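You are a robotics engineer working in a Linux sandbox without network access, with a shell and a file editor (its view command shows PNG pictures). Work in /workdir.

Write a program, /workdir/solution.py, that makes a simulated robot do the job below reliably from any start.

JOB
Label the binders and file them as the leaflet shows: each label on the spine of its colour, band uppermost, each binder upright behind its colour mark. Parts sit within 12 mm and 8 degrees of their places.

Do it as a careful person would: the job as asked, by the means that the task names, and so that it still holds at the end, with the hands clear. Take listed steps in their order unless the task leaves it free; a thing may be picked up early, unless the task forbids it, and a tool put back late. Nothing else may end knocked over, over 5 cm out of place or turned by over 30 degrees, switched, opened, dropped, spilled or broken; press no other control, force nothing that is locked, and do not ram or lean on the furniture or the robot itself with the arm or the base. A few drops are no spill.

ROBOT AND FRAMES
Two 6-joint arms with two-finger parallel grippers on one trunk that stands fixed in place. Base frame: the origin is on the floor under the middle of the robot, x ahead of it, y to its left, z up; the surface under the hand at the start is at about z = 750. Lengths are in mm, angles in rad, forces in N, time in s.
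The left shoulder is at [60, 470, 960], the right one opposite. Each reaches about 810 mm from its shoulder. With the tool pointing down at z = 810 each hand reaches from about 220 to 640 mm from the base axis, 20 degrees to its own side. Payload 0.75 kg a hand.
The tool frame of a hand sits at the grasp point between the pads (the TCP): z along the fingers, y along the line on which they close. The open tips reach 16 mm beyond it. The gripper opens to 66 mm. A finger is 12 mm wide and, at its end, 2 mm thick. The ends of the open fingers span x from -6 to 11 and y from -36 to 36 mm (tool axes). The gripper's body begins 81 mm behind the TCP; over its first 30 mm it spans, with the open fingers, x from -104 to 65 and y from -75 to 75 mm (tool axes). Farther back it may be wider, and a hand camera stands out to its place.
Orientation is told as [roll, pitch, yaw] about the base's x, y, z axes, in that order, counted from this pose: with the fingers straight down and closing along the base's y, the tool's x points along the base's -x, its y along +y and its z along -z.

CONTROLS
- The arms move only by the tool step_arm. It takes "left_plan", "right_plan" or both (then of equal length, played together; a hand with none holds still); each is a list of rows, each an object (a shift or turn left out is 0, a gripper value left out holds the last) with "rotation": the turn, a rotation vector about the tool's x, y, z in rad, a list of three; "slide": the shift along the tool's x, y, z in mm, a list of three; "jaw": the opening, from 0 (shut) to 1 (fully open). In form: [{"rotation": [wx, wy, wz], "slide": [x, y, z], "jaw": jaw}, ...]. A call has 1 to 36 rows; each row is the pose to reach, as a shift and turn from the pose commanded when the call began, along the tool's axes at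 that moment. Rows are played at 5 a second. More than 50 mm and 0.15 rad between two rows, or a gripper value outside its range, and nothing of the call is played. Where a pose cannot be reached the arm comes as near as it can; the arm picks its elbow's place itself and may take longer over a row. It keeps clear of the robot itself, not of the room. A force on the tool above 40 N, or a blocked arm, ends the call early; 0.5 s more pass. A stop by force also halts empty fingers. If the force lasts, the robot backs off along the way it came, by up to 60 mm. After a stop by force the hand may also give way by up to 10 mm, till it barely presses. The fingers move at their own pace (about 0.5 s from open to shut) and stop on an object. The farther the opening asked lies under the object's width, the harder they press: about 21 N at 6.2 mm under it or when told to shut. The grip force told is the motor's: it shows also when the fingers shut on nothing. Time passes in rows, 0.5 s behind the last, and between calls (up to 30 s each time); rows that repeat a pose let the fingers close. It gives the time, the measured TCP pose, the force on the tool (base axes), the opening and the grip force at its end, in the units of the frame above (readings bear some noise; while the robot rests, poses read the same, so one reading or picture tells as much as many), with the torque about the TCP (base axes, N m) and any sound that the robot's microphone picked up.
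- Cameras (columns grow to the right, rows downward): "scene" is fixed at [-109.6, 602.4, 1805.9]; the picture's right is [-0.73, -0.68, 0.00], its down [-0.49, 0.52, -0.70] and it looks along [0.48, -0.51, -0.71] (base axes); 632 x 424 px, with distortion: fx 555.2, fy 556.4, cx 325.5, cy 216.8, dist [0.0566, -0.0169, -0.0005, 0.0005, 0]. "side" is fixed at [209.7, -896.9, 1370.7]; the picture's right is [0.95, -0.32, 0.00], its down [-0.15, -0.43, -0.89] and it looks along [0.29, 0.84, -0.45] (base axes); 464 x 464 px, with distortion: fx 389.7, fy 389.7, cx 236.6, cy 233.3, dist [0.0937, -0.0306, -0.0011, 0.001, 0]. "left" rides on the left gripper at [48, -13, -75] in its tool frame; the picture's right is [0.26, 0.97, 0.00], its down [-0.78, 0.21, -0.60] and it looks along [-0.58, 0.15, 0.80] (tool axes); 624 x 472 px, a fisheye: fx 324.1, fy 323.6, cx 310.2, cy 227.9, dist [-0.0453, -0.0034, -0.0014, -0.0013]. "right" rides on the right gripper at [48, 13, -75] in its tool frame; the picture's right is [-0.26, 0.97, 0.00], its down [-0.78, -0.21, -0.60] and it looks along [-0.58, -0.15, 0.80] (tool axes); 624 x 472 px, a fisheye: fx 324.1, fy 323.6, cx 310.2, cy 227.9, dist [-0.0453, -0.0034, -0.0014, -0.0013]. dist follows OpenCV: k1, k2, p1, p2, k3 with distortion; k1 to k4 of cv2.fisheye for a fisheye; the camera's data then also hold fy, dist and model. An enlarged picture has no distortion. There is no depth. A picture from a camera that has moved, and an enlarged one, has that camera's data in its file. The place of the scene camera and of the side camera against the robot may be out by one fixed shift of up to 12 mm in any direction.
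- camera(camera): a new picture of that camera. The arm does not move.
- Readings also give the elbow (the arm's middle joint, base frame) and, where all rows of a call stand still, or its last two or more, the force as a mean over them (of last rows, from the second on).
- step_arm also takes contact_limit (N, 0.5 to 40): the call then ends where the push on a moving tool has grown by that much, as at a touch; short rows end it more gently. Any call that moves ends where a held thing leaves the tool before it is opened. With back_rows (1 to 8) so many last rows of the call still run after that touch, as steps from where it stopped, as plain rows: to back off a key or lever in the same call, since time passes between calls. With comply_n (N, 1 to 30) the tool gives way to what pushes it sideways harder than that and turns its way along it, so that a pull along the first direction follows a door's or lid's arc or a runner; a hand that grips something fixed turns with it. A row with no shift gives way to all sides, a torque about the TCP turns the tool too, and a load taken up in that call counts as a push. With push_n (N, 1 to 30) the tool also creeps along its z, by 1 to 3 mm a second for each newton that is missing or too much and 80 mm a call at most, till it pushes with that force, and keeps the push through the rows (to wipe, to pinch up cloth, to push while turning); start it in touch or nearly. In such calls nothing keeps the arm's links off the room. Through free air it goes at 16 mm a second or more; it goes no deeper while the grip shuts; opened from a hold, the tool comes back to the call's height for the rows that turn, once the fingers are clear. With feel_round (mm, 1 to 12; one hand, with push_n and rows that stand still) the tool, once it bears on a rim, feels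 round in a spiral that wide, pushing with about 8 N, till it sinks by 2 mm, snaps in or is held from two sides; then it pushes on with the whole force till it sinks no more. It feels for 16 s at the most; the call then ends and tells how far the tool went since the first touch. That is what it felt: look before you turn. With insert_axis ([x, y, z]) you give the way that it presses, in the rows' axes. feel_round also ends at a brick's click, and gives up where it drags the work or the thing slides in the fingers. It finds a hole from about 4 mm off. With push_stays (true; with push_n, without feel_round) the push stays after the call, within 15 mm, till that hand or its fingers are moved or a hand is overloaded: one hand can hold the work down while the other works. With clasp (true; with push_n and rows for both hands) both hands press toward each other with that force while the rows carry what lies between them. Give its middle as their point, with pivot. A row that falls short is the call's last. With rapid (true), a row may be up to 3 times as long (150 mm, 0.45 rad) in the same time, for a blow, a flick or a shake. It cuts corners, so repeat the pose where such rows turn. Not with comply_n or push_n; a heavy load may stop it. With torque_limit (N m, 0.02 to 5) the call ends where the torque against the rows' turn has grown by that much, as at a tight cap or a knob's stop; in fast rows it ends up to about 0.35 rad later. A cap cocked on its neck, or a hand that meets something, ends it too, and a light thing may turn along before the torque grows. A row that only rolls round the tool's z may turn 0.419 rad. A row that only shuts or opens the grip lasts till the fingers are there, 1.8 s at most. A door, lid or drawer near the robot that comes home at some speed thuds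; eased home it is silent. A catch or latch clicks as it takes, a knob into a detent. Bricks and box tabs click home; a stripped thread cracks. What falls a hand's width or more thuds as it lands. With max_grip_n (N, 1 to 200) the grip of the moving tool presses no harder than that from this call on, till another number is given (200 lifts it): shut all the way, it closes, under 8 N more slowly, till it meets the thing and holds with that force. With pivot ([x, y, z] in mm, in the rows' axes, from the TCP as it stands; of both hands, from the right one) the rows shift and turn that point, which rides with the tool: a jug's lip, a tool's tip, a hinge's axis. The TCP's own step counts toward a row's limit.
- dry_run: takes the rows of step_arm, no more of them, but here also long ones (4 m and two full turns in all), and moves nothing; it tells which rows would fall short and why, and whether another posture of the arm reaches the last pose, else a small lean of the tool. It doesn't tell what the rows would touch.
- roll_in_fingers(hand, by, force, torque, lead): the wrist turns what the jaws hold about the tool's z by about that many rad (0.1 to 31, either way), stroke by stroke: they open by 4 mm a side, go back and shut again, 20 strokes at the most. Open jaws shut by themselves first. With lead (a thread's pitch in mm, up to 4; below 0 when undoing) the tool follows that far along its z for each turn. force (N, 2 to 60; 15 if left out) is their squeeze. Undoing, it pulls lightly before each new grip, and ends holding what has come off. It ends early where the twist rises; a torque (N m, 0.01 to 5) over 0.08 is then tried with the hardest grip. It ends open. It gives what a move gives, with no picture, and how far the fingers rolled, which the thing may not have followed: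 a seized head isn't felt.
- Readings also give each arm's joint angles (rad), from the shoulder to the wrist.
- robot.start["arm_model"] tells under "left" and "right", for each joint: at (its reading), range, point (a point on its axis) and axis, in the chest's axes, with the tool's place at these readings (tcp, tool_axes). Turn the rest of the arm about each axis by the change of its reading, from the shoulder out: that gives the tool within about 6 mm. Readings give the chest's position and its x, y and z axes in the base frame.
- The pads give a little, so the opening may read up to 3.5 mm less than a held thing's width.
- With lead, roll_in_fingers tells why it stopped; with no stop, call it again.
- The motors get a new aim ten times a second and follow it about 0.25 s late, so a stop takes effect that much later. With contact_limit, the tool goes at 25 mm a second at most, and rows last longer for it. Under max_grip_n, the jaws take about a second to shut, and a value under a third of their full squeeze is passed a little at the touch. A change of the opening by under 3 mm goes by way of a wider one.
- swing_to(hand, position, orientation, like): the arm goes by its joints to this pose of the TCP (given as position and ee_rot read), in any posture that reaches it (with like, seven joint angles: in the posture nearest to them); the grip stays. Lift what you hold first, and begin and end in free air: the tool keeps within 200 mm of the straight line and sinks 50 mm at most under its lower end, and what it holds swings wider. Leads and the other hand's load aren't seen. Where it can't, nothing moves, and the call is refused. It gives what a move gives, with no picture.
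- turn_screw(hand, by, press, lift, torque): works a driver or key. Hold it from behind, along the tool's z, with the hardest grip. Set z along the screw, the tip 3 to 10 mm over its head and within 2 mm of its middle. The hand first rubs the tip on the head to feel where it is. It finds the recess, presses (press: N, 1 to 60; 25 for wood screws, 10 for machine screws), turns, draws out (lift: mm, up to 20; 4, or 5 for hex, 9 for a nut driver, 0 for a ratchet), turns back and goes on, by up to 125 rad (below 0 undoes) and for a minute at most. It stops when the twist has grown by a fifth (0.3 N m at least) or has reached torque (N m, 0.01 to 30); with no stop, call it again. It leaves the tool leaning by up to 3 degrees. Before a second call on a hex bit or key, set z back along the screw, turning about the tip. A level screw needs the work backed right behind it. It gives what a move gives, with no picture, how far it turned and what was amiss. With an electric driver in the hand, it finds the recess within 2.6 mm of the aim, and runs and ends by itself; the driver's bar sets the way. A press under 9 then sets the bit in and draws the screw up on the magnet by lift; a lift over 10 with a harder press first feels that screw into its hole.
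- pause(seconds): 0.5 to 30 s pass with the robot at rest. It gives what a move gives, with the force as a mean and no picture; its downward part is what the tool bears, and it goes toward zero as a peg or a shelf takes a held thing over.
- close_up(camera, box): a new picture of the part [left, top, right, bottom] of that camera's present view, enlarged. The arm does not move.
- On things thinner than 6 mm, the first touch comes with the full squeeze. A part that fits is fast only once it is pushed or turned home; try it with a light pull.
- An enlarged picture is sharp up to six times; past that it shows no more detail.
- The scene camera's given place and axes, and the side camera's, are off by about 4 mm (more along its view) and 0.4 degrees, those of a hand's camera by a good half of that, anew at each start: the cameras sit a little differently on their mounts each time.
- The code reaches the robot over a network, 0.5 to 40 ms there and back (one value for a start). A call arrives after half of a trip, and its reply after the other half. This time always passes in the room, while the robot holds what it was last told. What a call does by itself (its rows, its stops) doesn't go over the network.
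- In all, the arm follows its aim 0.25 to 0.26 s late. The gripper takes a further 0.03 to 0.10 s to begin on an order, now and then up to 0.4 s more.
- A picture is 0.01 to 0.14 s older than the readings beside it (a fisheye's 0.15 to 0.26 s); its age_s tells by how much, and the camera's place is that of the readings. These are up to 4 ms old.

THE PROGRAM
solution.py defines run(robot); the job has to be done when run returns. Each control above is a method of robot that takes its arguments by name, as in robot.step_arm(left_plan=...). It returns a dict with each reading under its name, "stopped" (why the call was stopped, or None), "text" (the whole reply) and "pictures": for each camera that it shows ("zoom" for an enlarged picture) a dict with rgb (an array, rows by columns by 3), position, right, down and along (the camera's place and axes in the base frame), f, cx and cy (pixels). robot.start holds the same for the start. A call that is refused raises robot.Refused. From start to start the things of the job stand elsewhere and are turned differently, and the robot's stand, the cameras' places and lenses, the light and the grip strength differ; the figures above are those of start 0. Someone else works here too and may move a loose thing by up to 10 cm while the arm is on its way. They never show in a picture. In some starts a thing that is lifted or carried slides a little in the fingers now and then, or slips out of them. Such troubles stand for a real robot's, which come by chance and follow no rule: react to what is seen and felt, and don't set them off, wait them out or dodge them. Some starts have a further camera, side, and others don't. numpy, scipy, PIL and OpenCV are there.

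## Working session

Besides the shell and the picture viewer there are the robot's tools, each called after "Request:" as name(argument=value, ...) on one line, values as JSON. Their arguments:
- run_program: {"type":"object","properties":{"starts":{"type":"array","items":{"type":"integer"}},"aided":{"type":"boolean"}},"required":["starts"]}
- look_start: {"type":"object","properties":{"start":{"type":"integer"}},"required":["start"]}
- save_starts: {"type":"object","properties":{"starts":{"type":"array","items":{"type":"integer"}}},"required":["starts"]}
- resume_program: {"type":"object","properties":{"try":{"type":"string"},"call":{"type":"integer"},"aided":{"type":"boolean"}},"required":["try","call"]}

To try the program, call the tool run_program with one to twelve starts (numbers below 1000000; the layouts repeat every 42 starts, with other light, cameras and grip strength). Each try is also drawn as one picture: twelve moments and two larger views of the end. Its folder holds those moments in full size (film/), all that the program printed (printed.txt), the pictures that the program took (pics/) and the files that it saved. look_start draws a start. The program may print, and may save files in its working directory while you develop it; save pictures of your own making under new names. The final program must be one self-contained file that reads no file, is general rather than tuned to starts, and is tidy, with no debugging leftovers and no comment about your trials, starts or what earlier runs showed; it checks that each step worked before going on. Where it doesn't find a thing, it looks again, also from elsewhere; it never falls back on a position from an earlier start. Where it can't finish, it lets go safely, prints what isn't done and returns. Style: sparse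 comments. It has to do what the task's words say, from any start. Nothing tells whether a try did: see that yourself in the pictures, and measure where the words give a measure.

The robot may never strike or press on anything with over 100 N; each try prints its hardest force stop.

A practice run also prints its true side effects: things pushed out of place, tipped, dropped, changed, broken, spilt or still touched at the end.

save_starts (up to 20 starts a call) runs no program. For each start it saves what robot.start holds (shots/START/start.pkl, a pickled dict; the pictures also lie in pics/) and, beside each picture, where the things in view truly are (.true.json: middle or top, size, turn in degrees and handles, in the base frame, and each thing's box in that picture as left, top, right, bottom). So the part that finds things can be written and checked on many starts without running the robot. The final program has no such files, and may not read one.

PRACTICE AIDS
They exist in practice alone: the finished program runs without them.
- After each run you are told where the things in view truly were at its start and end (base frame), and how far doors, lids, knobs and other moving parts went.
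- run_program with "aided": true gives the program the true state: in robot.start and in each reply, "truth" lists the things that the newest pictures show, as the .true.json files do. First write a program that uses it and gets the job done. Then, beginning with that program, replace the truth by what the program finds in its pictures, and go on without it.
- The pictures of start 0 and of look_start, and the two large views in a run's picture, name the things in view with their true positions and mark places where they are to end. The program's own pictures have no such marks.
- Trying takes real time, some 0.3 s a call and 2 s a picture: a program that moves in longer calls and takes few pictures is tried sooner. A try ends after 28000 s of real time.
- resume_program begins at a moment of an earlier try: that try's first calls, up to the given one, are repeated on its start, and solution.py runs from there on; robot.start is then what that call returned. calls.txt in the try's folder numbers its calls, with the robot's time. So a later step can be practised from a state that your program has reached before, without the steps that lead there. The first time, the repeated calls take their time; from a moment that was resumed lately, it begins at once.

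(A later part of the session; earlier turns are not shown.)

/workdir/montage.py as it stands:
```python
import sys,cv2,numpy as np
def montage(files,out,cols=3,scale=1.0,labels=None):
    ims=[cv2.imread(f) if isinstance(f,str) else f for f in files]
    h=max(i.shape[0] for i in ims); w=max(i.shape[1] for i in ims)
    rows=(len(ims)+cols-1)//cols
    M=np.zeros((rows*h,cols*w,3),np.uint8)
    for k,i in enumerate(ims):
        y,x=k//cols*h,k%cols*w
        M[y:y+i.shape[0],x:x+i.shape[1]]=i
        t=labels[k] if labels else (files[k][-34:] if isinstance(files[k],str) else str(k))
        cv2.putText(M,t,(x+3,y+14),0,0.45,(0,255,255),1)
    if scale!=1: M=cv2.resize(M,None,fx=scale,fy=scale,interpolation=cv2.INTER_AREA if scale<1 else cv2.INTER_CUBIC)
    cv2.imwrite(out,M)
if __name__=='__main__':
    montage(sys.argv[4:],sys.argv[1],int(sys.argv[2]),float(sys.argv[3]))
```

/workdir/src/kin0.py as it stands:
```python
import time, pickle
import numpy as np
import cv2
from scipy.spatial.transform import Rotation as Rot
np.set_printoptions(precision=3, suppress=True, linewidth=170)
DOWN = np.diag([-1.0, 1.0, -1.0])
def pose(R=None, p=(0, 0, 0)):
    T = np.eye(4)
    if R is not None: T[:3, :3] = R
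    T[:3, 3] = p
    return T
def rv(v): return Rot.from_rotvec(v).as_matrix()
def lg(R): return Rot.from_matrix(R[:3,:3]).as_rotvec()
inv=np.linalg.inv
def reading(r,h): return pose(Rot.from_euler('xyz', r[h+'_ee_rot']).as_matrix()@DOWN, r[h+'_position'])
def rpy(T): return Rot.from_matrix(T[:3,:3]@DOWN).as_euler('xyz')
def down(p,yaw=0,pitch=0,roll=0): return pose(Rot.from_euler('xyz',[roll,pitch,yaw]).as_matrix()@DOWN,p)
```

```bash
cd /workdir; python3 montage.py v/a.png 2 1 runs/006_start1/pics/00[1-9]*.png; ls runs/006_start1/pics; cat runs/006_start1/pics/00[1-9]*.json
```

```text
000_left.json
000_left.png
000_right.json
000_right.png
000_scene.json
000_scene.png
000_side.json
000_side.png
002_left.json
002_left.png
003_zoom.json
003_zoom.png
{"position": [410.7, 266.6, 1139.8], "right": [-0.2464, 0.9635, 0.1052], "down": [0.9367, 0.2088, 0.2812], "along": [0.249, 0.1679, -0.9539], "f": 324.1, "cx": 310.2, "cy": 227.9, "fy": 323.6, "dist": [-0.0453, -0.0034, -0.0014, -0.0013], "model": "fisheye", "age_s": 0.248}{"position": [410.7, 266.6, 1139.8], "right": [-0.2462, 0.9635, 0.1051], "down": [0.9367, 0.2087, 0.281], "along": [0.2488, 0.1676, -0.954], "f": 911.7, "cx": 305.7, "cy": 479.5, "age_s": 0.235}
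```

View /workdir/v/a.png

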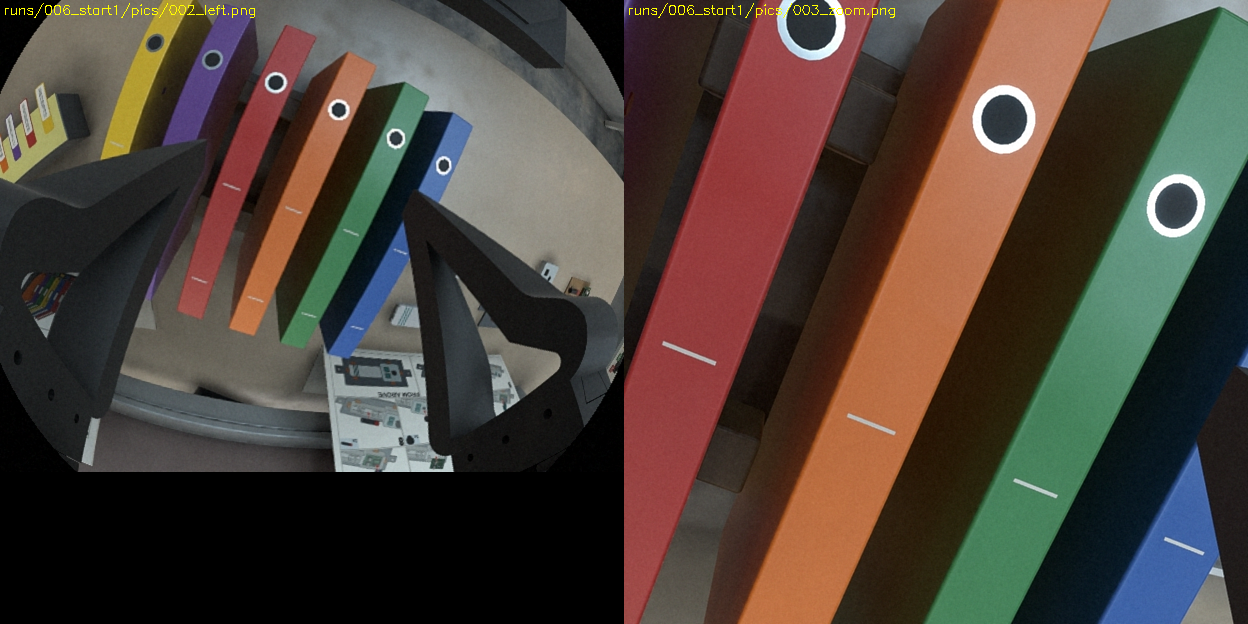

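```bash
cd /workdir; cat >> src/kin0.py <<'E'
def Rx(a): return rv([a,0,0])
def Ry(a): return rv([0,a,0])
def Rz(a): return rv([0,0,a])
def unit(v): return np.asarray(v,float)/np.linalg.norm(v)
def frame(z,y,p):
    z=unit(z); x=unit(np.cross(y,z)); return pose(np.c_[x,np.cross(z,x),z],p)
SH={'left':np.array([60,470,960.]),'right':np.array([60,-470,960.])}
SIGN={'left':np.array([-1,1,1,-1,1,-1.]),'right':np.ones(6)}
LO=np.array([-3.054,-1.815,0.035,-3.054,-1.8326,-3.054]); HI=np.array([3.054,1.2217,3.1067,3.054,2.199,3.054])
UP=np.hypot(59.5,300); UA=np.arctan2(59.5,300); FORE=300.; HAND=199.7
def fk(h,q):
    A=Rz(q[0]); R=A@Ry(q[1]+q[2])
    w=SH[h]+A@Ry(q[1])@[59.5,0,300]+R@[0,0,FORE]
    R=R@Rz(q[3])@Ry(q[4])@Rz(q[5])
    return pose(R,w+R[:,2]*HAND)
def ik(h,T,margin=0.0):
    w=T[:3,3]-T[:3,2]*HAND-SH[h]; d=np.linalg.norm(w)
    c=(d*d-UP*UP-FORE*FORE)/(2*UP*FORE)
    if abs(c)>1: return []
    b=np.arccos(c); q1=np.arctan2(w[1],w[0])
    q2=np.arctan2(np.hypot(w[0],w[1]),w[2])-np.arctan2(FORE*np.sin(b),UP+FORE*c)-UA
    q3=b+UA
    M=(Rz(q1)@Ry(q2+q3)).T@T[:3,:3]; out=[]
    for s in (1,-1):
        q=np.array([q1,q2,q3,np.arctan2(s*M[1,2],s*M[0,2]),s*np.arccos(np.clip(M[2,2],-1,1)),np.arctan2(s*M[2,1],-s*M[2,0])])
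        if (q>LO+margin).all() and (q<HI-margin).all(): out.append(q)
    return out
def joints(r,h): return np.delete(r[h+'_joint angles'],2)*SIGN[h]
def seven(h,q): return [float(x) for x in np.insert(q*SIGN[h],2,0)]
def between(A,B,t): return pose(A[:3,:3]@rv(t*lg(A[:3,:3].T@B[:3,:3])),A[:3,3]+t*(B[:3,3]-A[:3,3]))
def shifted(T,d): return pose(T[:3,:3],T[:3,3]+d)
class Arm:
    def __init__(s,robot,h):
        s.robot,s.h=robot,h; s.r=robot.start; s.cmd=reading(s.r,h); s.t0=time.time()
    @property
    def T(s): return reading(s.r,s.h)
    def show(s,tag=''):
        r,h=s.r,s.h
        print(tag,h[0],r['t'],r[h+'_position'],'e',(s.T[:3,3]-s.cmd[:3,3]).round(1),np.degrees(lg(s.T[:3,:3]@s.cmd[:3,:3].T)).round(1),'F',r[h+'_wrist_force'],'M',r[h+'_moment'],'o',r[h+'_opening'],r[h+'_finger_force'],r['stopped'] or '', r.get('sound') or '')
    def swing(s,T,like=None,tag='swing'):
        kw={} if like is None else {'like':seven(s.h,like)}
        s.r=s.robot.swing_to(hand=s.h,position=T[:3,3].tolist(),orientation=rpy(T).tolist(),**kw); s.cmd=T.copy(); s.show(tag)
    def go(s,*Ts,step=40,turn=0.12,jaw=None,hold=0,tag='',**kw):
        rows=[];A=s.cmd
        for B in Ts:
            n=int(max(1,np.ceil(np.linalg.norm(B[:3,3]-A[:3,3])/step),np.ceil(np.linalg.norm(lg(inv(A)@B))/turn)))
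            rows+=[between(A,B,(i+1)/n) for i in range(n)]; A=B
        rows+=[A]*hold
        for i in range(0,len(rows),36):
            plan=[]
            for B in rows[i:i+36]:
                D=inv(s.cmd)@B; plan.append({'rotation':lg(D).tolist(),'slide':D[:3,3].tolist()})
                if jaw is not None: plan[-1]['jaw']=jaw/66
            s.r=s.robot.step_arm(**{s.h+'_plan':plan},**kw); s.cmd=B.copy()
            if s.r['stopped']: s.cmd=s.T; break
        s.show(tag); return s.r
    def jaw(s,mm,**kw): return s.go(s.cmd,jaw=mm,tag='jaw',**kw)
def project(p,P):
    d=np.atleast_2d(P)-p['position']; x,y,z=d@p['right'],d@p['down'],d@p['along']
    if p.get('model')=='fisheye':
        r=np.hypot(x,y)+1e-9; t=np.arctan2(r,z); k=p['dist']; g=t*(1+k[0]*t**2+k[1]*t**4+k[2]*t**6+k[3]*t**8)/r; u,v=x*g,y*g
    else:
        u,v=x/z,y/z
        if 'dist' in p:
            k=p['dist']; r2=u*u+v*v; g=1+k[0]*r2+k[1]*r2**2+k[4]*r2**3
            u,v=u*g+2*k[2]*u*v+k[3]*(r2+2*u*u),v*g+k[2]*(r2+2*v*v)+2*k[3]*u*v
    return np.c_[p['f']*u+p['cx'],p.get('fy',p['f'])*v+p['cy']]
def zoom(robot,cam,P,half):
    p=robot.start['pictures'][cam]; u=project(p,P)[0]; w=half*p['f']/np.linalg.norm(P-p['position'])
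    H,W=p['rgb'].shape[:2]; u=np.clip(u,w,[W-w,H-w])
    return robot.close_up(camera=cam,box=[int(u[0]-w),int(u[1]-w),int(u[0]+w),int(u[1]+w)])
def truth(r): return {t['name']:t for t in r['truth']}
E
cat > exp1.py <<'E'
def run(robot):
    L,R=Arm(robot,'left'),Arm(robot,'right')
    L.swing(down([350,330,1080],0,0))
    R.swing(down([540,-376,1020],0,0.1))
    robot.camera(camera='right')
    R.swing(down([520,-560,1000],1.6,0.0))
    robot.camera(camera='right')
    robot.close_up(camera='right',box=[162,100,462,325])
    R.swing(down([400,-150,1000],0.6))
    R.go(down([440,-100,880],0.6))
    robot.camera(camera='right')
    d=np.array([np.cos(.63),np.sin(.63),0]); z=d*np.cos(.5)-[0,0,np.sin(.5)]
    G=frame(z,[0,0,1],np.array([481,-80,810])-d*60+[0,0,25])
    print(ik('right',G))
    R.go(shifted(R.cmd,[-50,-40,40]))
    R.swing(shifted(G,-80*z))
    R.go(G,jaw=30)
    robot.camera(camera='right')
    robot.close_up(camera='right',box=[232,120,392,280])
    zoom(robot,'side',np.array([460,-100,810]),130)
    R.jaw(0)
    robot.camera(camera='right')
E
cat src/kin0.py exp1.py > solution.py
```

```text
(no output)
```

Request:
run_program(starts=[1])

```text
start 1: the program ran to its end; ended at 14 s after 17 calls; force stops 0; side effects: none; picture: runs/007_start1/film.png
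truly, at the start (base frame, mm): binder holder middle [563.0, -376.0, 845.0], turned 13.0 degrees; red binder middle [451.0, 245.0, 842.0], turned -97.0 degrees; red spine label middle [460.0, -51.0, 810.0], turned -54.0 degrees; blue binder middle [467.0, 376.0, 842.0], turned -97.0 degrees; blue spine label middle [523.0, -138.0, 810.0], turned -54.0 degrees; yellow binder middle [441.0, 157.0, 842.0], turned -97.0 degrees; yellow spine label middle [439.0, -21.0, 810.0], turned -54.0 degrees; green binder middle [462.0, 332.0, 842.0], turned -97.0 degrees; green spine label middle [544.0, -168.0, 810.0], turned -54.0 degrees; purple binder middle [446.0, 201.0, 842.0], turned -97.0 degrees; purple spine label middle [481.0, -80.0, 810.0], turned -54.0 degrees; orange binder middle [456.0, 288.0, 842.0], turned -97.0 degrees; orange spine label middle [502.0, -109.0, 810.0], turned -54.0 degrees; label block middle [512.0, -80.0, 780.0], turned -54.0 degrees; slotted sorter middle [454.0, 267.0, 775.0], turned -97.0 degrees
truly, at the end (base frame, mm): binder holder middle [563.0, -376.0, 845.0], turned 13.0 degrees; red binder middle [451.0, 245.0, 842.0], turned -97.0 degrees; red spine label middle [460.0, -51.0, 810.0], turned -54.0 degrees; blue binder middle [467.0, 376.0, 842.0], turned -97.0 degrees; blue spine label middle [523.0, -138.0, 810.0], turned -54.0 degrees; yellow binder middle [441.0, 157.0, 842.0], turned -97.0 degrees; yellow spine label middle [439.0, -21.0, 810.0], turned -54.0 degrees; green binder middle [462.0, 332.0, 842.0], turned -97.0 degrees; green spine label middle [544.0, -168.0, 810.0], turned -54.0 degrees; purple binder middle [446.0, 201.0, 842.0], turned -97.0 degrees; purple spine label middle [481.0, -80.0, 810.0],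 turned -54.0 degrees; orange binder middle [456.0, 288.0, 842.0], turned -97.0 degrees; orange spine label middle [502.0, -109.0, 810.0], turned -54.0 degrees; label block middle [512.0, -80.0, 780.0], turned -54.0 degrees; leaflet middle [726.0, -22.0, 889.0], turned -78.0 degrees; slotted sorter middle [454.0, 267.0, 775.0], turned -97.0 degrees
swing l 1.4 [351.1, 327.7, 1073.1] e [ 1.1 -2.3 -6.9] [ 0.7  1.1 -0. ] F [5.8, -4.0, 2.9] M [0.04, 0.05, 0.11] o 65.9 0.0  
swing r 2.9 [537.7, -377.5, 1010.9] e [-2.3 -1.5 -9.1] [-0.5  1.4 -0.3] F [-12.7, -2.5, -4.4] M [-0.02, -0.06, -0.08] o 65.9 0.0  
swing r 5.1 [521.2, -558.3, 984.3] e [  1.2   1.7 -15.7] [ 0.5  2.1 -0. ] F [10.7, -1.5, 2.4] M [-0.02, 0.04, -0.06] o 65.9 0.0  
swing r 7.3 [400.7, -150.0, 985.1] e [  0.7   0.  -14.9] [-1.3  1.2  0.2] F [8.1, 7.2, 0.6] M [0.01, 0.0, 0.06] o 65.9 0.0  
 r 8.6 [435.0, -105.8, 870.6] e [-5.  -5.8 -9.4] [-1.3  1.2 -0.1] F [-8.4, -8.4, -0.1] M [-0.13, 0.02, 0.07] o 65.9 0.1  
[array([ 0.828,  0.505,  2.135, -2.824,  0.584, -1.743]), array([ 0.828,  0.505,  2.135,  0.318, -0.584,  1.399])]
 r 9.6 [391.2, -139.6, 904.9] e [  1.2   0.4 -15.1] [-1.3  1.2  0. ] F [8.0, 6.7, 0.4] M [-0.1, -0.03, 0.11] o 65.9 0.1  
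swing r 12.4 [375.9, -159.9, 862.4] e [  0.1  -3.2 -11. ] [-1.5  1.  -0.2] F [3.8, 4.5, -4.4] M [-0.09, 0.12, 0.0] o 65.9 0.1  
 r 13.3 [425.5, -121.3, 826.1] e [-7.  -6.  -8.9] [-1.2  1.2 -0. ] F [-4.9, -3.1, 3.1] M [0.03, -0.1, -0.07] o 29.9 0.0  
jaw r 14.2 [426.6, -120.1, 824.9] e [ -5.9  -4.8 -10.1] [-1.   1.1  0.2] F [-4.3, -3.3, 3.2] M [-0.09, 0.08, -0.04] o 0.0 25.1
```

```bash
cd /workdir; cat > last.sh <<'E'
#!/bin/bash
# montage of the newest run's own pictures
d=$(ls -d runs/* | tail -1); echo $d
python3 montage.py v/a.png ${1:-3} ${2:-1} $(ls $d/pics/*.png | grep -v '/000_' | tail -n +${3:-1} | head -n ${4:-99})
E
chmod +x last.sh; ./last.sh 4 0.8
```

```text
runs/007_start1
```

View /workdir/v/a.png

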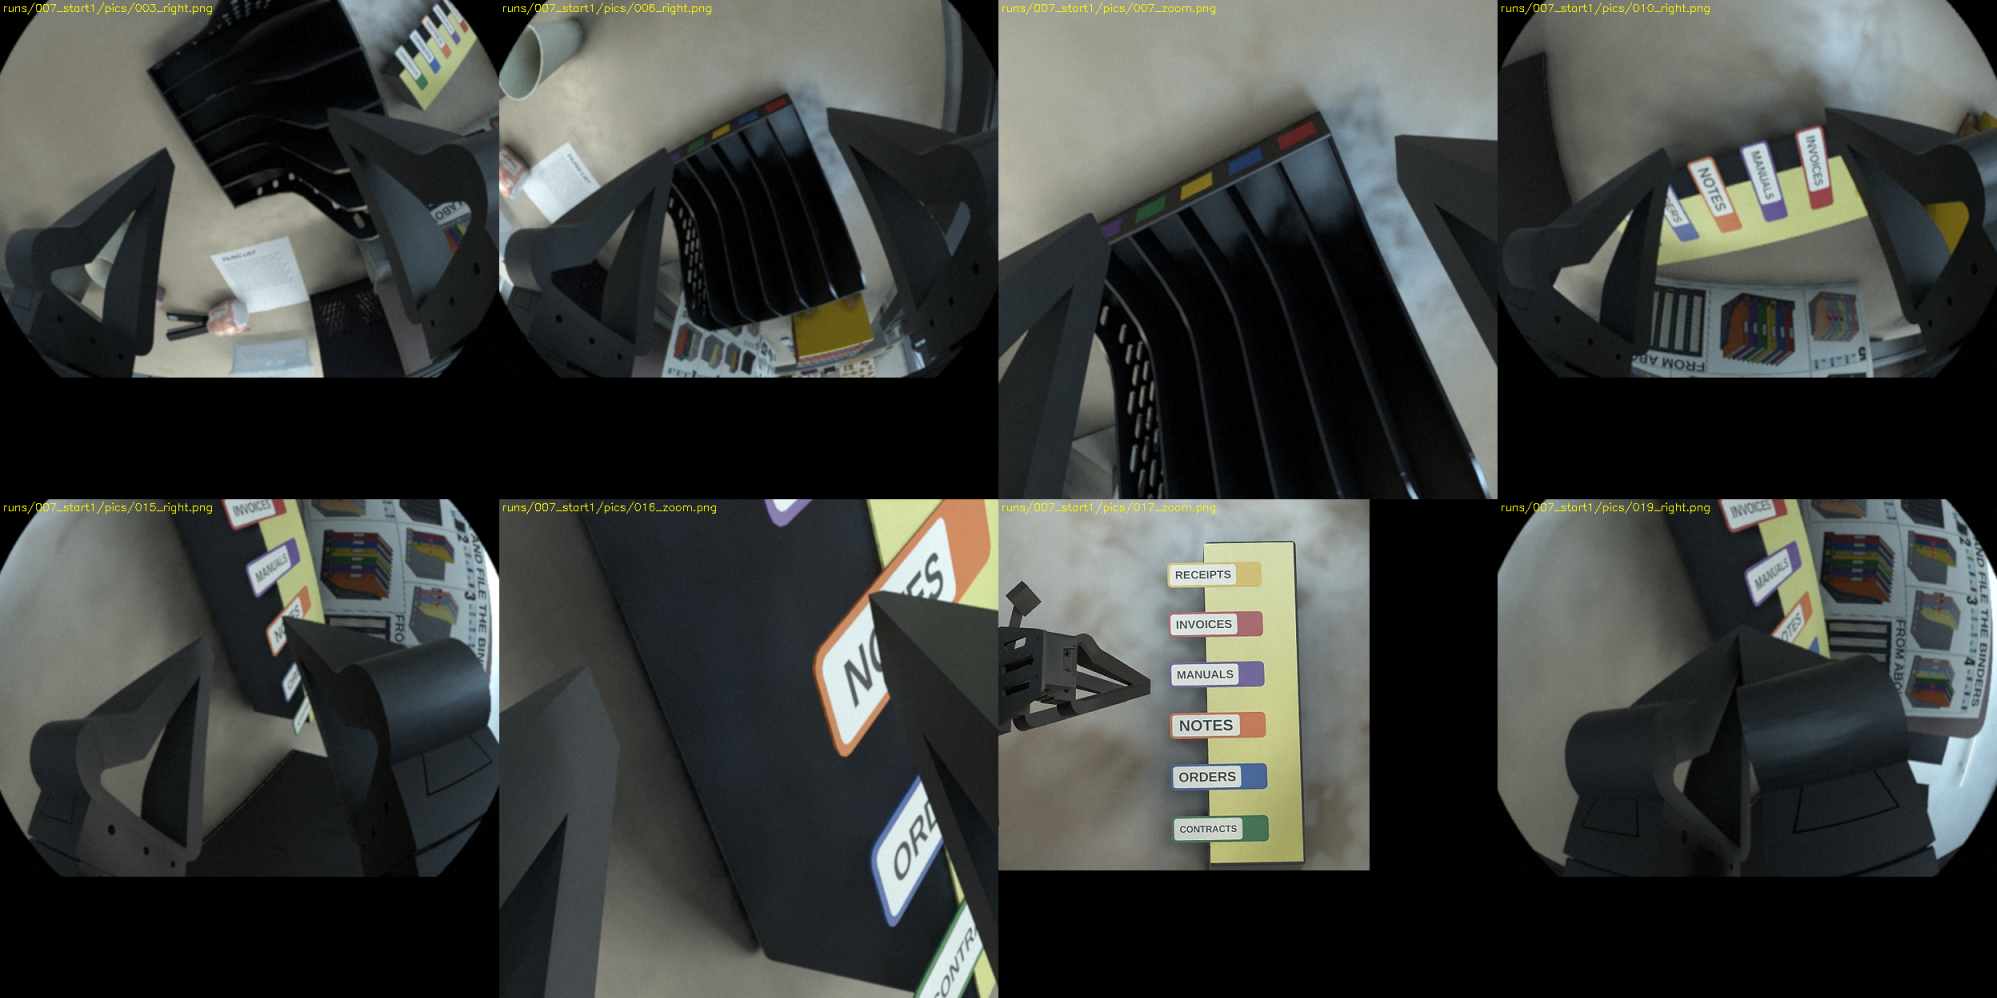

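```bash
cd /workdir; cat > dev.py <<'E'
import json,glob,os,sys
exec(open('/workdir/src/kin0.py').read())
from montage import montage
def load(f):
    f=f[:-4] if f.endswith('.png') else f
    p=json.load(open(f+'.json'))
    p={k:(np.array(v) if isinstance(v,list) else v) for k,v in p.items()}
    p['rgb']=cv2.imread(f+'.png')[...,::-1].copy(); return p
def rectify(p,T,xr,yr,s,grid=10,gamma=1):
    X,Y=np.meshgrid(np.arange(xr[0],xr[1],1/s),np.arange(yr[1],yr[0],-1/s))
    P=np.c_[X.ravel(),Y.ravel(),0*X.ravel()]@T[:3,:3].T+T[:3,3]
    u=project(p,P).astype('f4').reshape(*X.shape,2)
    im=cv2.remap(p['rgb'],u[...,0],u[...,1],cv2.INTER_CUBIC)[...,::-1]
    im=(255*(im/255.)**gamma).astype('u1').copy()
    if grid:
      for x in range(int(np.ceil(xr[0]/grid)*grid),xr[1],grid):
        c=int(round((x-xr[0])*s)); im[::6,c]=(255,255,0); cv2.putText(im,str(x),(c+1,im.shape[0]-4),0,.33,(255,255,255),1)
      for y in range(int(np.ceil(yr[0]/grid)*grid),yr[1],grid):
        c=min(int(round((yr[1]-y)*s)),im.shape[0]-1); im[c,::6]=(255,255,0); cv2.putText(im,str(y),(1,c-1),0,.33,(255,255,255),1)
    return im
def truths(s):
    T={}
    for f in glob.glob(f'/workdir/shots/{s}/pics/*.true.json'):
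        for t in json.load(open(f))['things']: T[t['name']]=t
    return T
E
python3 - <<'E'
from dev import *
a=rectify(load('runs/007_start1/pics/017_zoom'),pose(Rz(np.radians(36)),[491.5,-94.5,810]),(-50,80),(-130,130),4)
b=rectify(load('runs/004_start1/pics/005_zoom'),pose(Rz(np.radians(-7)),[453.5,266.6,926]),(-130,130),(-130,130),4)
cv2.imwrite('v/a.png',np.hstack([a,b]))
E
```

```text
(no output)
```

View /workdir/v/a.png

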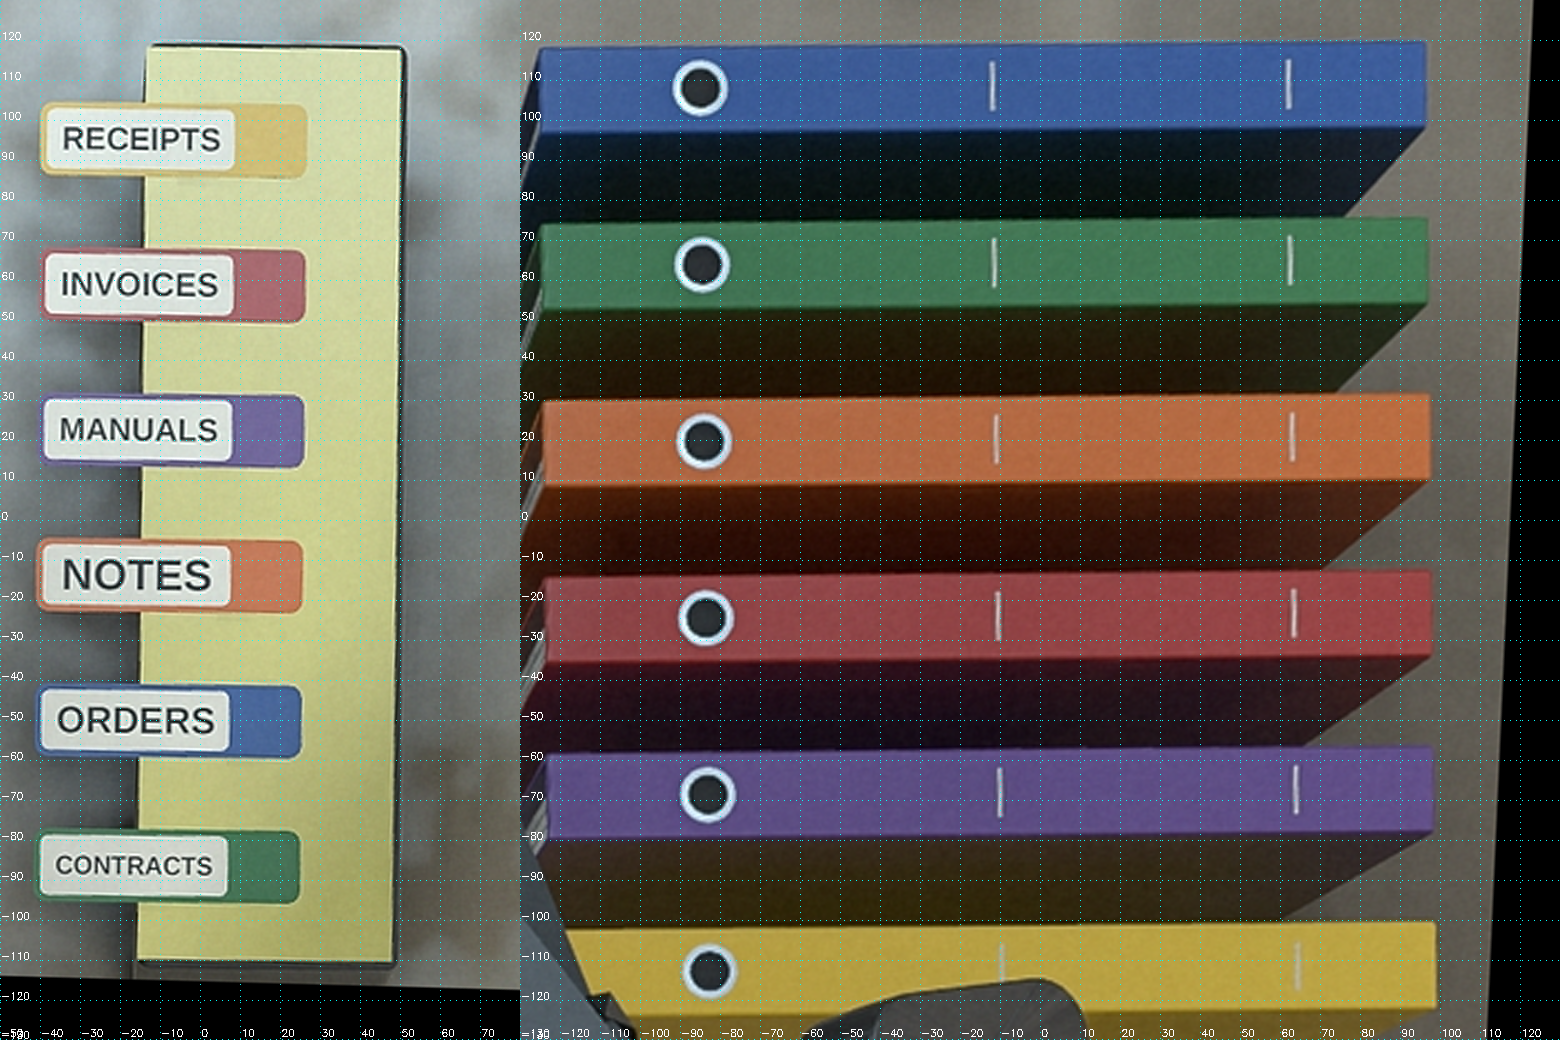

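```bash
cd /workdir; cat > src/vis0.py <<'E'
def apply(T,P): return np.asarray(P,float)@T[:3,:3].T+T[:3,3]
def lab(rgb): return cv2.cvtColor(np.asarray(rgb,'f4').reshape(-1,1,3)/255,cv2.COLOR_RGB2Lab).reshape(np.shape(rgb))
def feat(p):
    if 'lab' not in p: p['lab']=cv2.GaussianBlur(lab(p['rgb']),(0,0),0.7)
    return p['lab']
def sample(img,u):
    s=u.shape[:-1]; n=int(np.prod(s)); f=np.zeros((-(-n//1000)*1000,2),'f4'); f[:n]=u.reshape(-1,2)
    o=cv2.remap(img,f.reshape(-1,1000,2),None,cv2.INTER_LINEAR,borderMode=cv2.BORDER_REPLICATE)
    return o.reshape(len(f),-1)[:n].reshape(s+img.shape[2:])
RGB={'red':(175,50,58),'blue':(45,85,170),'yellow':(225,185,45),'green':(50,125,70),'purple':(105,70,160),'orange':(215,105,45),'white':(230,230,225),'liner':(220,215,135),'dark':(25,25,28)}
LAB={k:lab(np.array(v)) for k,v in RGB.items()}
def line(a,b,n,step,ca,cb):
    a,b=np.array(a,float),np.array(b,float); k=max(1,int(np.linalg.norm(b-a)/step)); t=(np.arange(k)[:,None]+.5)/k
    return np.c_[a+t*(b-a),np.tile(np.r_[unit(b-a),n,ca,cb],(k,1))]
def rect(x0,x1,y0,y1,step,ci,co,z=0,cut=0,sides='lrbt'):
    S={'l':((x0,y0+cut,z),(x0,y1-cut,z),(-1,0,0)),'r':((x1,y0+cut,z),(x1,y1-cut,z),(1,0,0)),'b':((x0+cut,y0,z),(x1-cut,y0,z),(0,-1,0)),'t':((x0+cut,y1,z),(x1-cut,y1,z),(0,1,0))}
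    return np.vstack([line(*S[s],step,ci,co) for s in sides])
def block_edges(order,present=None):
    E=[];GREY=np.array([35,0,0.])
    for k,c in enumerate(order):
        if present is not None and c not in present: continue
        y=(k-2.5)*36.3
        E+=[rect(-25.3-31.8,-25.3+15,y-7.7,y+7.7,3,LAB['white'],LAB[c],cut=2,sides='r'),
            rect(-9,7.7,y-9,y+9,3,LAB[c],LAB['liner'],cut=2,sides='rbt'),
            rect(-58.3,-33,y-8.7,y+8.7,3,LAB['white'],GREY,cut=2,sides='lbt')]
    for k in range(7):
        y=(k-3)*36.3; E.append(line((-32,y-5,0),(-32,y+5,0),(-1,0,0),3,LAB['liner'],LAB['dark']))
    E.append(rect(-32,32,-114,114,6,LAB['liner'],GREY,cut=2,sides='rbt'))
    return np.vstack(E)
def twist(T,x): return pose(rv(x[3:])@T[:3,:3],T[:3,3]+x[:3])
def fit(p,T,E,windows=(16,8,4,3),prior=(30,30,30,.1,.1,.1),mask=None,show=None):
    F=feat(p); H,W=F.shape[:2]; T0=T; Wp=np.diag(1/np.array(prior,float)**2)
    for w in windows:
        P=apply(T,E[:,:3]); u=project(p,P)
        t=project(p,P+.3*E[:,3:6]@T[:3,:3].T)-u; o=project(p,P+.3*E[:,6:9]@T[:3,:3].T)-u
        n=np.c_[-t[:,1],t[:,0]]; n/=np.linalg.norm(n,axis=1)[:,None]+1e-9; n*=np.sign((n*o).sum(1))[:,None]
        ok=(u>3).all(1)&(u<[W-4,H-4]).all(1)&((P-p['position'])@p['along']>10)
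        if mask is not None: ok&=sample(mask,u)<.5
        s=np.arange(-w-1.5,w+1.6,.5); C=sample(F,u[:,None]+s[None,:,None]*n[:,None])
        e=E[:,12:15]-E[:,9:12]; e/=np.linalg.norm(e,axis=1)[:,None]
        G=C[:,4:]-C[:,:-4]; g=(G*e[:,None]).sum(2); g=g*np.clip(g/(np.linalg.norm(G,axis=2)+1e-6),0,1)**2; s=s[2:-2]
        k=np.argmax((g*np.exp(-.5*(s/w)**2))[:,1:-1],1)+1; i=np.arange(len(k))
        a,b,c=g[i,k-1],g[i,k],g[i,k+1]
        d=s[k]+.25*np.clip((a-c)/np.minimum(a-2*b+c,-1e-6),-1,1)
        good=ok&(b>3); q=u+d[:,None]*n
        for it in range(4):
            u=project(p,apply(T,E[:,:3])); r=((q-u)*n).sum(1)
            J=np.stack([((project(p,apply(twist(T,x),E[:,:3]))-u)*n).sum(1)/x.sum() for x in np.diag([.1]*3+[.001]*3)],1)
            wt=good/(1+(r/(w/5))**2)**2 if it else good/(1+(r/(w/2))**2)
            x0=np.r_[T[:3,3]-T0[:3,3],lg(T[:3,:3]@T0[:3,:3].T)]
            A=J.T@(J*wt[:,None])/4+Wp; T=twist(T,np.linalg.solve(A,J.T@(wt*r)/4-Wp@x0))
    inl=good&(np.abs(r)<1.5)
    if show is not None:
        im=cv2.resize(p['rgb'][...,::-1],None,fx=2,fy=2,interpolation=cv2.INTER_CUBIC)
        for x,gd,k in zip(project(p,apply(T,E[:,:3])),inl,ok):
            if k: cv2.circle(im,(int(2*x[0]+1),int(2*x[1]+1)),1,(0,255,0) if gd else (255,0,255),-1)
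        show.append(im)
    return T,inl.sum(),ok.sum(),np.sqrt(np.diag(inv(A)))
def coarse(p,T,E,spread,n=3000,rounds=5,about=None,seed=0):
    rng=np.random.default_rng(seed); H,W=p['rgb'].shape[:2]; E=E[::max(1,len(E)//120)]
    c=T[:3,3] if about is None else about
    A=np.vstack([E[:,:3]-2.5*E[:,6:9],E[:,:3]+2.5*E[:,6:9]]); K=np.vstack([E[:,9:12],E[:,12:15]]); K=(K-K.mean(0))*[.7,1,1]; K/=np.linalg.norm(K)
    P=apply(T,A)-c; spread=np.array(spread,float); X=rng.normal(size=(n,6))*spread
    for r in range(rounds):
        F=cv2.GaussianBlur(feat(p),(0,0),max(.7,3*.7**r))
        Q=P@Rot.from_rotvec(X[:,3:]).as_matrix().transpose(0,2,1)+c+X[:,None,:3]
        C=sample(F,project(p,Q.reshape(-1,3))).reshape(len(X),-1,3)*[.7,1,1]; C-=C.mean(1,keepdims=True)
        sc=(C*K).sum((1,2))/(np.linalg.norm(C,axis=(1,2))+1e-6)-.005*((X/spread)**2).sum(1)
        top=X[np.argsort(-sc)[:20]]; best=sc.max()
        X=np.vstack([top,np.repeat(top,n//60,0)+rng.normal(size=(20*(n//60),6))*spread*.3*.6**r])
    x=top[0]; R=rv(x[3:]); return pose(R@T[:3,:3],R@(T[:3,3]-c)+c+x[:3]),best
ORDER=['green','blue','orange','purple','red','yellow']
def cam_pose(p): return pose(np.c_[p['right'],p['down'],p['along']],p['position'])
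E
echo "exec(open('/workdir/src/vis0.py').read())" >> dev.py
python3 - <<'E'
from dev import *
T0=pose(Rz(np.radians(36)),[512,-79.7,810]); E=block_edges(ORDER); sh=[]
for f in ('010_right','015_right','019_right'):
    p=load('runs/007_start1/pics/'+f); t=time.time()
    T,s=coarse(p,T0,E,(5,5,5,.05,.05,.05),about=p['position'])
    T,a,b,sd=fit(p,T,E,(8,4,3,3),show=sh)
    D=T0@inv(T); tcp=p['position']+cam_pose(p)[:3,:3]@[0,-5,90]
    print(f,round(s,2),a,b,sd,'true-read',apply(D,tcp)-tcp,np.degrees(lg(D)),time.time()-t)
montage(sh[:2],'v/a.png',2,.7)
E
```

```text
010_right 0.6 159 276 [0.491 0.287 0.542 0.008 0.008 0.006] true-read [-2.217 -7.372  6.75 ] [ 2.499  1.488 -0.483] 0.447476863861084
015_right 0.46 142 203 [0.937 0.441 0.415 0.004 0.006 0.008] true-read [  1.865 -15.531   1.794] [ 0.678  1.156 -2.396] 0.3381495475769043
019_right 0.45 98 203 [1.25  0.574 0.546 0.007 0.006 0.009] true-read [  7.099 -10.852  -2.1  ] [ 0.655  1.561 -2.447] 0.259446382522583
```

View /workdir/v/a.png

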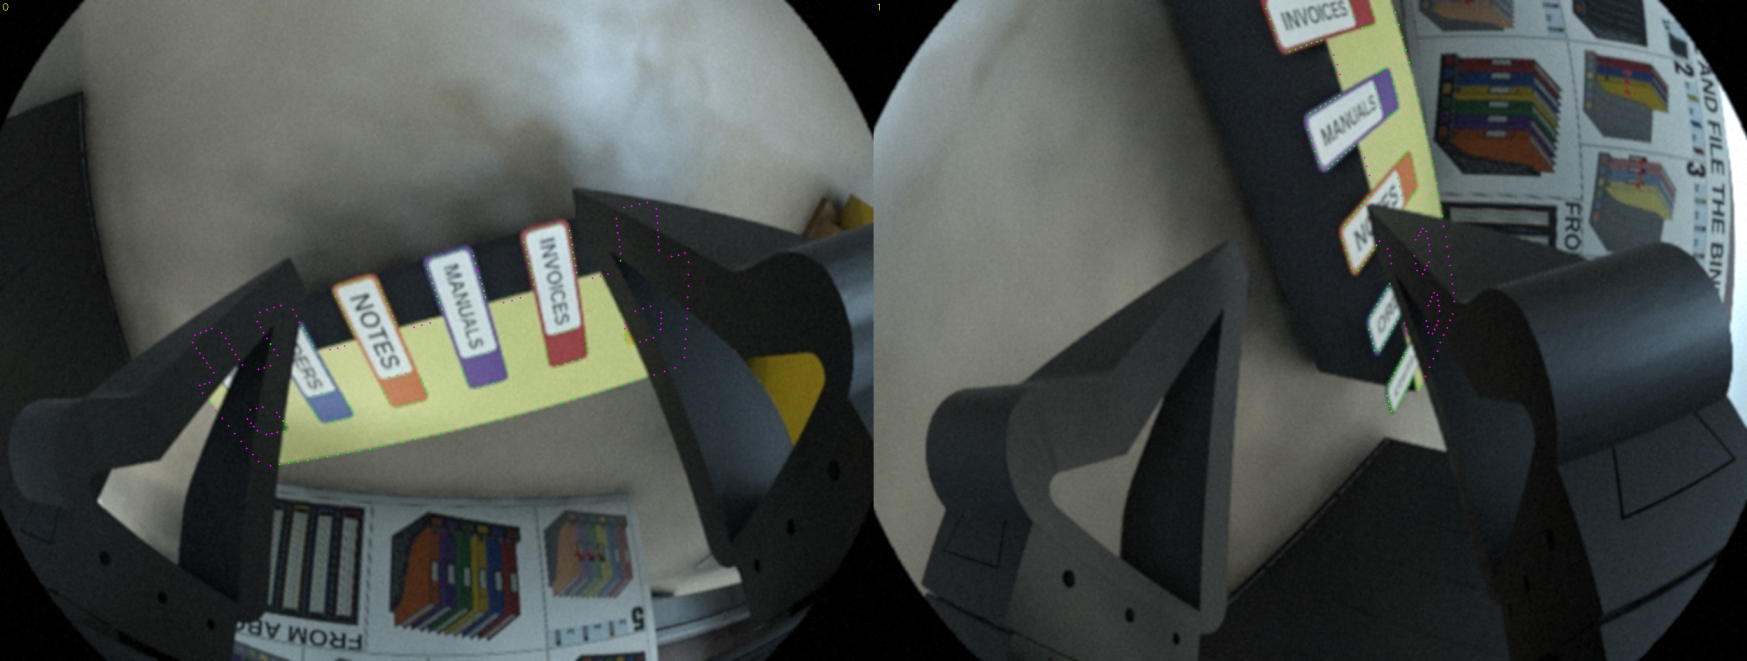

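```bash
cd /workdir; cat >> src/kin0.py <<'E'
def settle(A,T,n=3,tol=1.2,**kw):
    for i in range(n):
        e=T[:3,3]-A.T[:3,3]
        if np.linalg.norm(e)<tol: break
        A.go(pose(T[:3,:3]@A.T[:3,:3].T@A.cmd[:3,:3],A.cmd[:3,3]+e),tag='settle',**kw)
def look_at(h,eye,at):
    best=None
    C=pose(np.array([[.26,.97,0],[-.78,.21,-.6],[-.58,.15,.8]]).T,[48,-13,-75]) if h=='left' else pose(np.array([[-.26,.97,0],[-.78,-.21,-.6],[-.58,-.15,.8]]).T,[48,13,-75])
    u,_,v=np.linalg.svd(C[:3,:3]); C[:3,:3]=u@v
    for a in np.radians(np.arange(-180,180,10)):
        T=frame(np.array(at)-eye,[0,0,1],eye)@pose(Rz(a)@Rx(-.45))@inv(C)
        for q in ik(h,T,.1):
            c=abs(q[3])+abs(q[5])*.5-T[2,3]/100
            if best is None or c<best[0]: best=(c,T,q)
    return best[1:]
def hzoom(robot,cam,p,P,half):
    u=project(p,P)[0]; w=max(45,half*p['f']/np.linalg.norm(P-p['position']))
    H,W=p['rgb'].shape[:2]; u=np.clip(u,w,[W-w,H-w])
    return robot.close_up(camera=cam,box=[int(u[0]-w),int(u[1]-w),int(u[0]+w),int(u[1]+w)])
E
cat > exp1.py <<'E'
def run(robot):
    L,R=Arm(robot,'left'),Arm(robot,'right')
    B=pose(Rz(np.radians(-36)),[510,48,810])
    end=apply(B,[-58.3,2.5*36.3,0])
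    T,q=look_at('right',apply(B,[-40,-70,70]),end)
    R.swing(T,q)
    pr=robot.camera(camera='right')['pictures']['right']
    def G(B,x,z,pitch=.45): return B@frame([np.cos(pitch),0,-np.sin(pitch)],[0,0,-1],[-58.3+x,2.5*36.3,z])
    g=G(B,-90,90); qs=ik('left',g); print(qs)
    L.swing(g,min(qs,key=lambda q:abs(q[3])))
    L.go(G(B,-35,30),jaw=30)
    p=robot.camera(camera='left')['pictures']['left']
    E=block_edges(ORDER)
    T,s=coarse(p,B,E,(5,5,5,.05,.05,.05),about=p['position'])
    T,a,b,sd=fit(p,T,E,(8,4,3,3)); print(s,a,b,T[:3,3]-B[:3,3],np.degrees(lg(T@inv(B))))
    settle(L,G(T,-25,12))
    settle(L,G(T,0,4))
    robot.camera(camera='left')
    hzoom(robot,'right',pr,end,50)
    L.jaw(0,hold=2)
    robot.camera(camera='left')
    hzoom(robot,'right',pr,end+[10,0,0],60)
    for i in range(3):
        L.go(shifted(L.cmd,[0,0,12]),step=4)
        r=hzoom(robot,'right',pr,end+[10,0,20],70); print(truth(r).get('yellow spine label'))
    robot.camera(camera='left')
E
cat src/kin0.py src/vis0.py exp1.py > solution.py
```

```text
(no output)
```

Request:
run_program(starts=[22], aided=true)

```text
start 22: the program ran to its end; ended at 19 s after 23 calls; force stops 6, the hardest at 55 N; side effects: lb binder yellow is still touched; picture: runs/008_start22/film.png
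truly, at the start (base frame, mm): binder holder middle [560.0, -332.0, 845.0], turned -114.0 degrees; red binder middle [439.0, 362.0, 842.0], turned -81.0 degrees; red spine label middle [521.0, 107.0, 810.0], turned -126.0 degrees; blue binder middle [418.0, 493.0, 842.0], turned -81.0 degrees; blue spine label middle [458.0, 19.0, 810.0], turned -126.0 degrees; yellow binder middle [453.0, 276.0, 842.0], turned -81.0 degrees; yellow spine label middle [542.0, 136.0, 810.0], turned -126.0 degrees; green binder middle [425.0, 449.0, 842.0], turned -81.0 degrees; green spine label middle [437.0, -10.0, 810.0], turned -126.0 degrees; purple binder middle [446.0, 319.0, 842.0], turned -81.0 degrees; purple spine label middle [500.0, 77.0, 810.0], turned -126.0 degrees; orange binder middle [432.0, 406.0, 842.0], turned -81.0 degrees; orange spine label middle [479.0, 48.0, 810.0], turned -126.0 degrees; label block middle [510.0, 48.0, 780.0], turned -126.0 degrees; slotted sorter middle [435.0, 384.0, 775.0], turned -81.0 degrees; leaflet middle [698.0, 89.0, 889.0], turned -85.0 degrees
truly, at the end (base frame, mm): binder holder middle [560.0, -332.0, 845.0], turned -114.0 degrees; red binder middle [434.0, 383.0, 842.0], turned -80.0 degrees; red spine label middle [521.0, 107.0, 810.0], turned -126.0 degrees; blue binder middle [411.0, 513.0, 842.0], turned -80.0 degrees; blue spine label middle [458.0, 19.0, 810.0], turned -126.0 degrees; yellow binder middle [478.0, 307.0, 843.0], turned -80.0 degrees; yellow spine label middle [542.0, 136.0, 810.0], turned -126.0 degrees; green binder middle [419.0, 470.0, 842.0], turned -80.0 degrees; green spine label middle [437.0, -10.0, 810.0], turned -126.0 degrees; purple binder middle [442.0, 340.0, 842.0], turned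 -80.0 degrees; purple spine label middle [500.0, 77.0, 810.0], turned -126.0 degrees; orange binder middle [427.0, 426.0, 842.0], turned -80.0 degrees; orange spine label middle [479.0, 48.0, 810.0], turned -126.0 degrees; label block middle [510.0, 48.0, 780.0], turned -126.0 degrees; leaflet middle [698.0, 89.0, 889.0], turned -85.0 degrees; slotted sorter middle [430.0, 405.0, 775.0], turned -80.0 degrees
4756595431737145 110 166 [12.452 -0.552 -9.816] [0.662 1.599 1.381]
settle l 8.1 [520.4, 132.6, 893.9] e [0. 0. 0.] [0. 0. 0.] F [5.3, -1.2, -1.4] M [0.17, 0.0, -0.22] o 30.0 0.1 stopped in row 3 (left hand): the force on the tool passed its limit at 42 N (the readings are from after the stop); the commanded pose is now the measured one 
settle l 9.4 [521.7, 132.4, 900.7] e [0. 0. 0.] [0. 0. 0.] F [-0.9, -1.0, 0.2] M [0.34, 0.02, 0.22] o 30.0 0.0 stopped in row 3 (left hand): the force on the tool passed its limit at 41 N (the readings are from after the stop); the commanded pose is now the measured one 
settle l 10.8 [521.7, 133.1, 901.1] e [0. 0. 0.] [0. 0. 0.] F [0.0, 0.0, -0.1] M [0.19, -0.06, 0.21] o 30.0 0.0 stopped in row 3 (left hand): the force on the tool passed its limit at 41 N (the readings are from after the stop); the commanded pose is now the measured one 
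settle l 12.0 [528.2, 118.6, 899.3] e [0. 0. 0.] [0. 0. 0.] F [6.3, -4.6, -1.8] M [0.45, 0.26, 0.06] o 30.0 0.1 stopped in row 3 (left hand): the force on the tool passed its limit at 50 N (the readings are from after the stop); the commanded pose is now the measured one 
settle l 13.4 [529.6, 117.4, 898.8] e [0. 0. 0.] [0. 0. 0.] F [-2.6, 0.7, 6.1] M [0.97, 0.24, 0.43] o 30.0 0.1 stopped in row 3 (left hand): the force on the tool passed its limit at 47 N (the readings are from after the stop); the commanded pose is now the measured one 
settle l 14.5 [526.8, 123.4, 865.1] e [  0.6 -31.8  59.8] [-3.9 -5.6 -2.7] F [-6.7, 0.7, 27.0] M [0.07, -0.24, -0.15] o 30.0 0.1  
jaw l 15.9 [526.9, 123.3, 864.7] e [  0.7 -31.9  59.4] [-4.  -5.6 -2.7] F [-5.7, 1.0, 27.1] M [0.18, -0.17, -0.36] o 0.0 25.4  
 l 17.0 [525.3, 123.8, 859.8] e [ -0.9 -31.4  42.5] [-2.8 -4.8 -2.9] F [2.7, -7.7, 17.8] M [0.45, 0.03, -0.22] o 0.0 25.9  
{'name': 'yellow spine label', 'centre': [542.0, 136.0, 810.0], 'size': [18.0, 66.0, 0.0], 'yaw': -126.0, 'tilt': 0, 'foot_top_z': [810.0, 811.0]}
 l 18.2 [522.4, 142.6, 838.1] e [ -3.8 -12.6   8.8] [-0.6 -1.5 -1.6] F [3.1, -5.0, 2.3] M [0.42, 0.06, -0.13] o 0.0 25.4  
{'name': 'yellow spine label', 'centre': [542.0, 136.0, 810.0], 'size': [18.0, 66.0, 0.0], 'yaw': -126.0, 'tilt': 0, 'foot_top_z': [810.0, 811.0]}
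 l 19.3 [519.5, 145.6, 836.0] e [-6.7 -9.6 -5.3] [-0.   0.  -1.3] F [7.6, -8.2, -7.4] M [-0.15, -0.11, -0.26] o 0.0 25.2  
{'name': 'yellow spine label', 'centre': [542.0, 136.0, 810.0], 'size': [18.0, 66.0, 0.0], 'yaw': -126.0, 'tilt': 0, 'foot_top_z': [810.0, 811.0]}
```

```bash
cd /workdir; ./last.sh 4 0.75
```

```text
runs/008_start22
```

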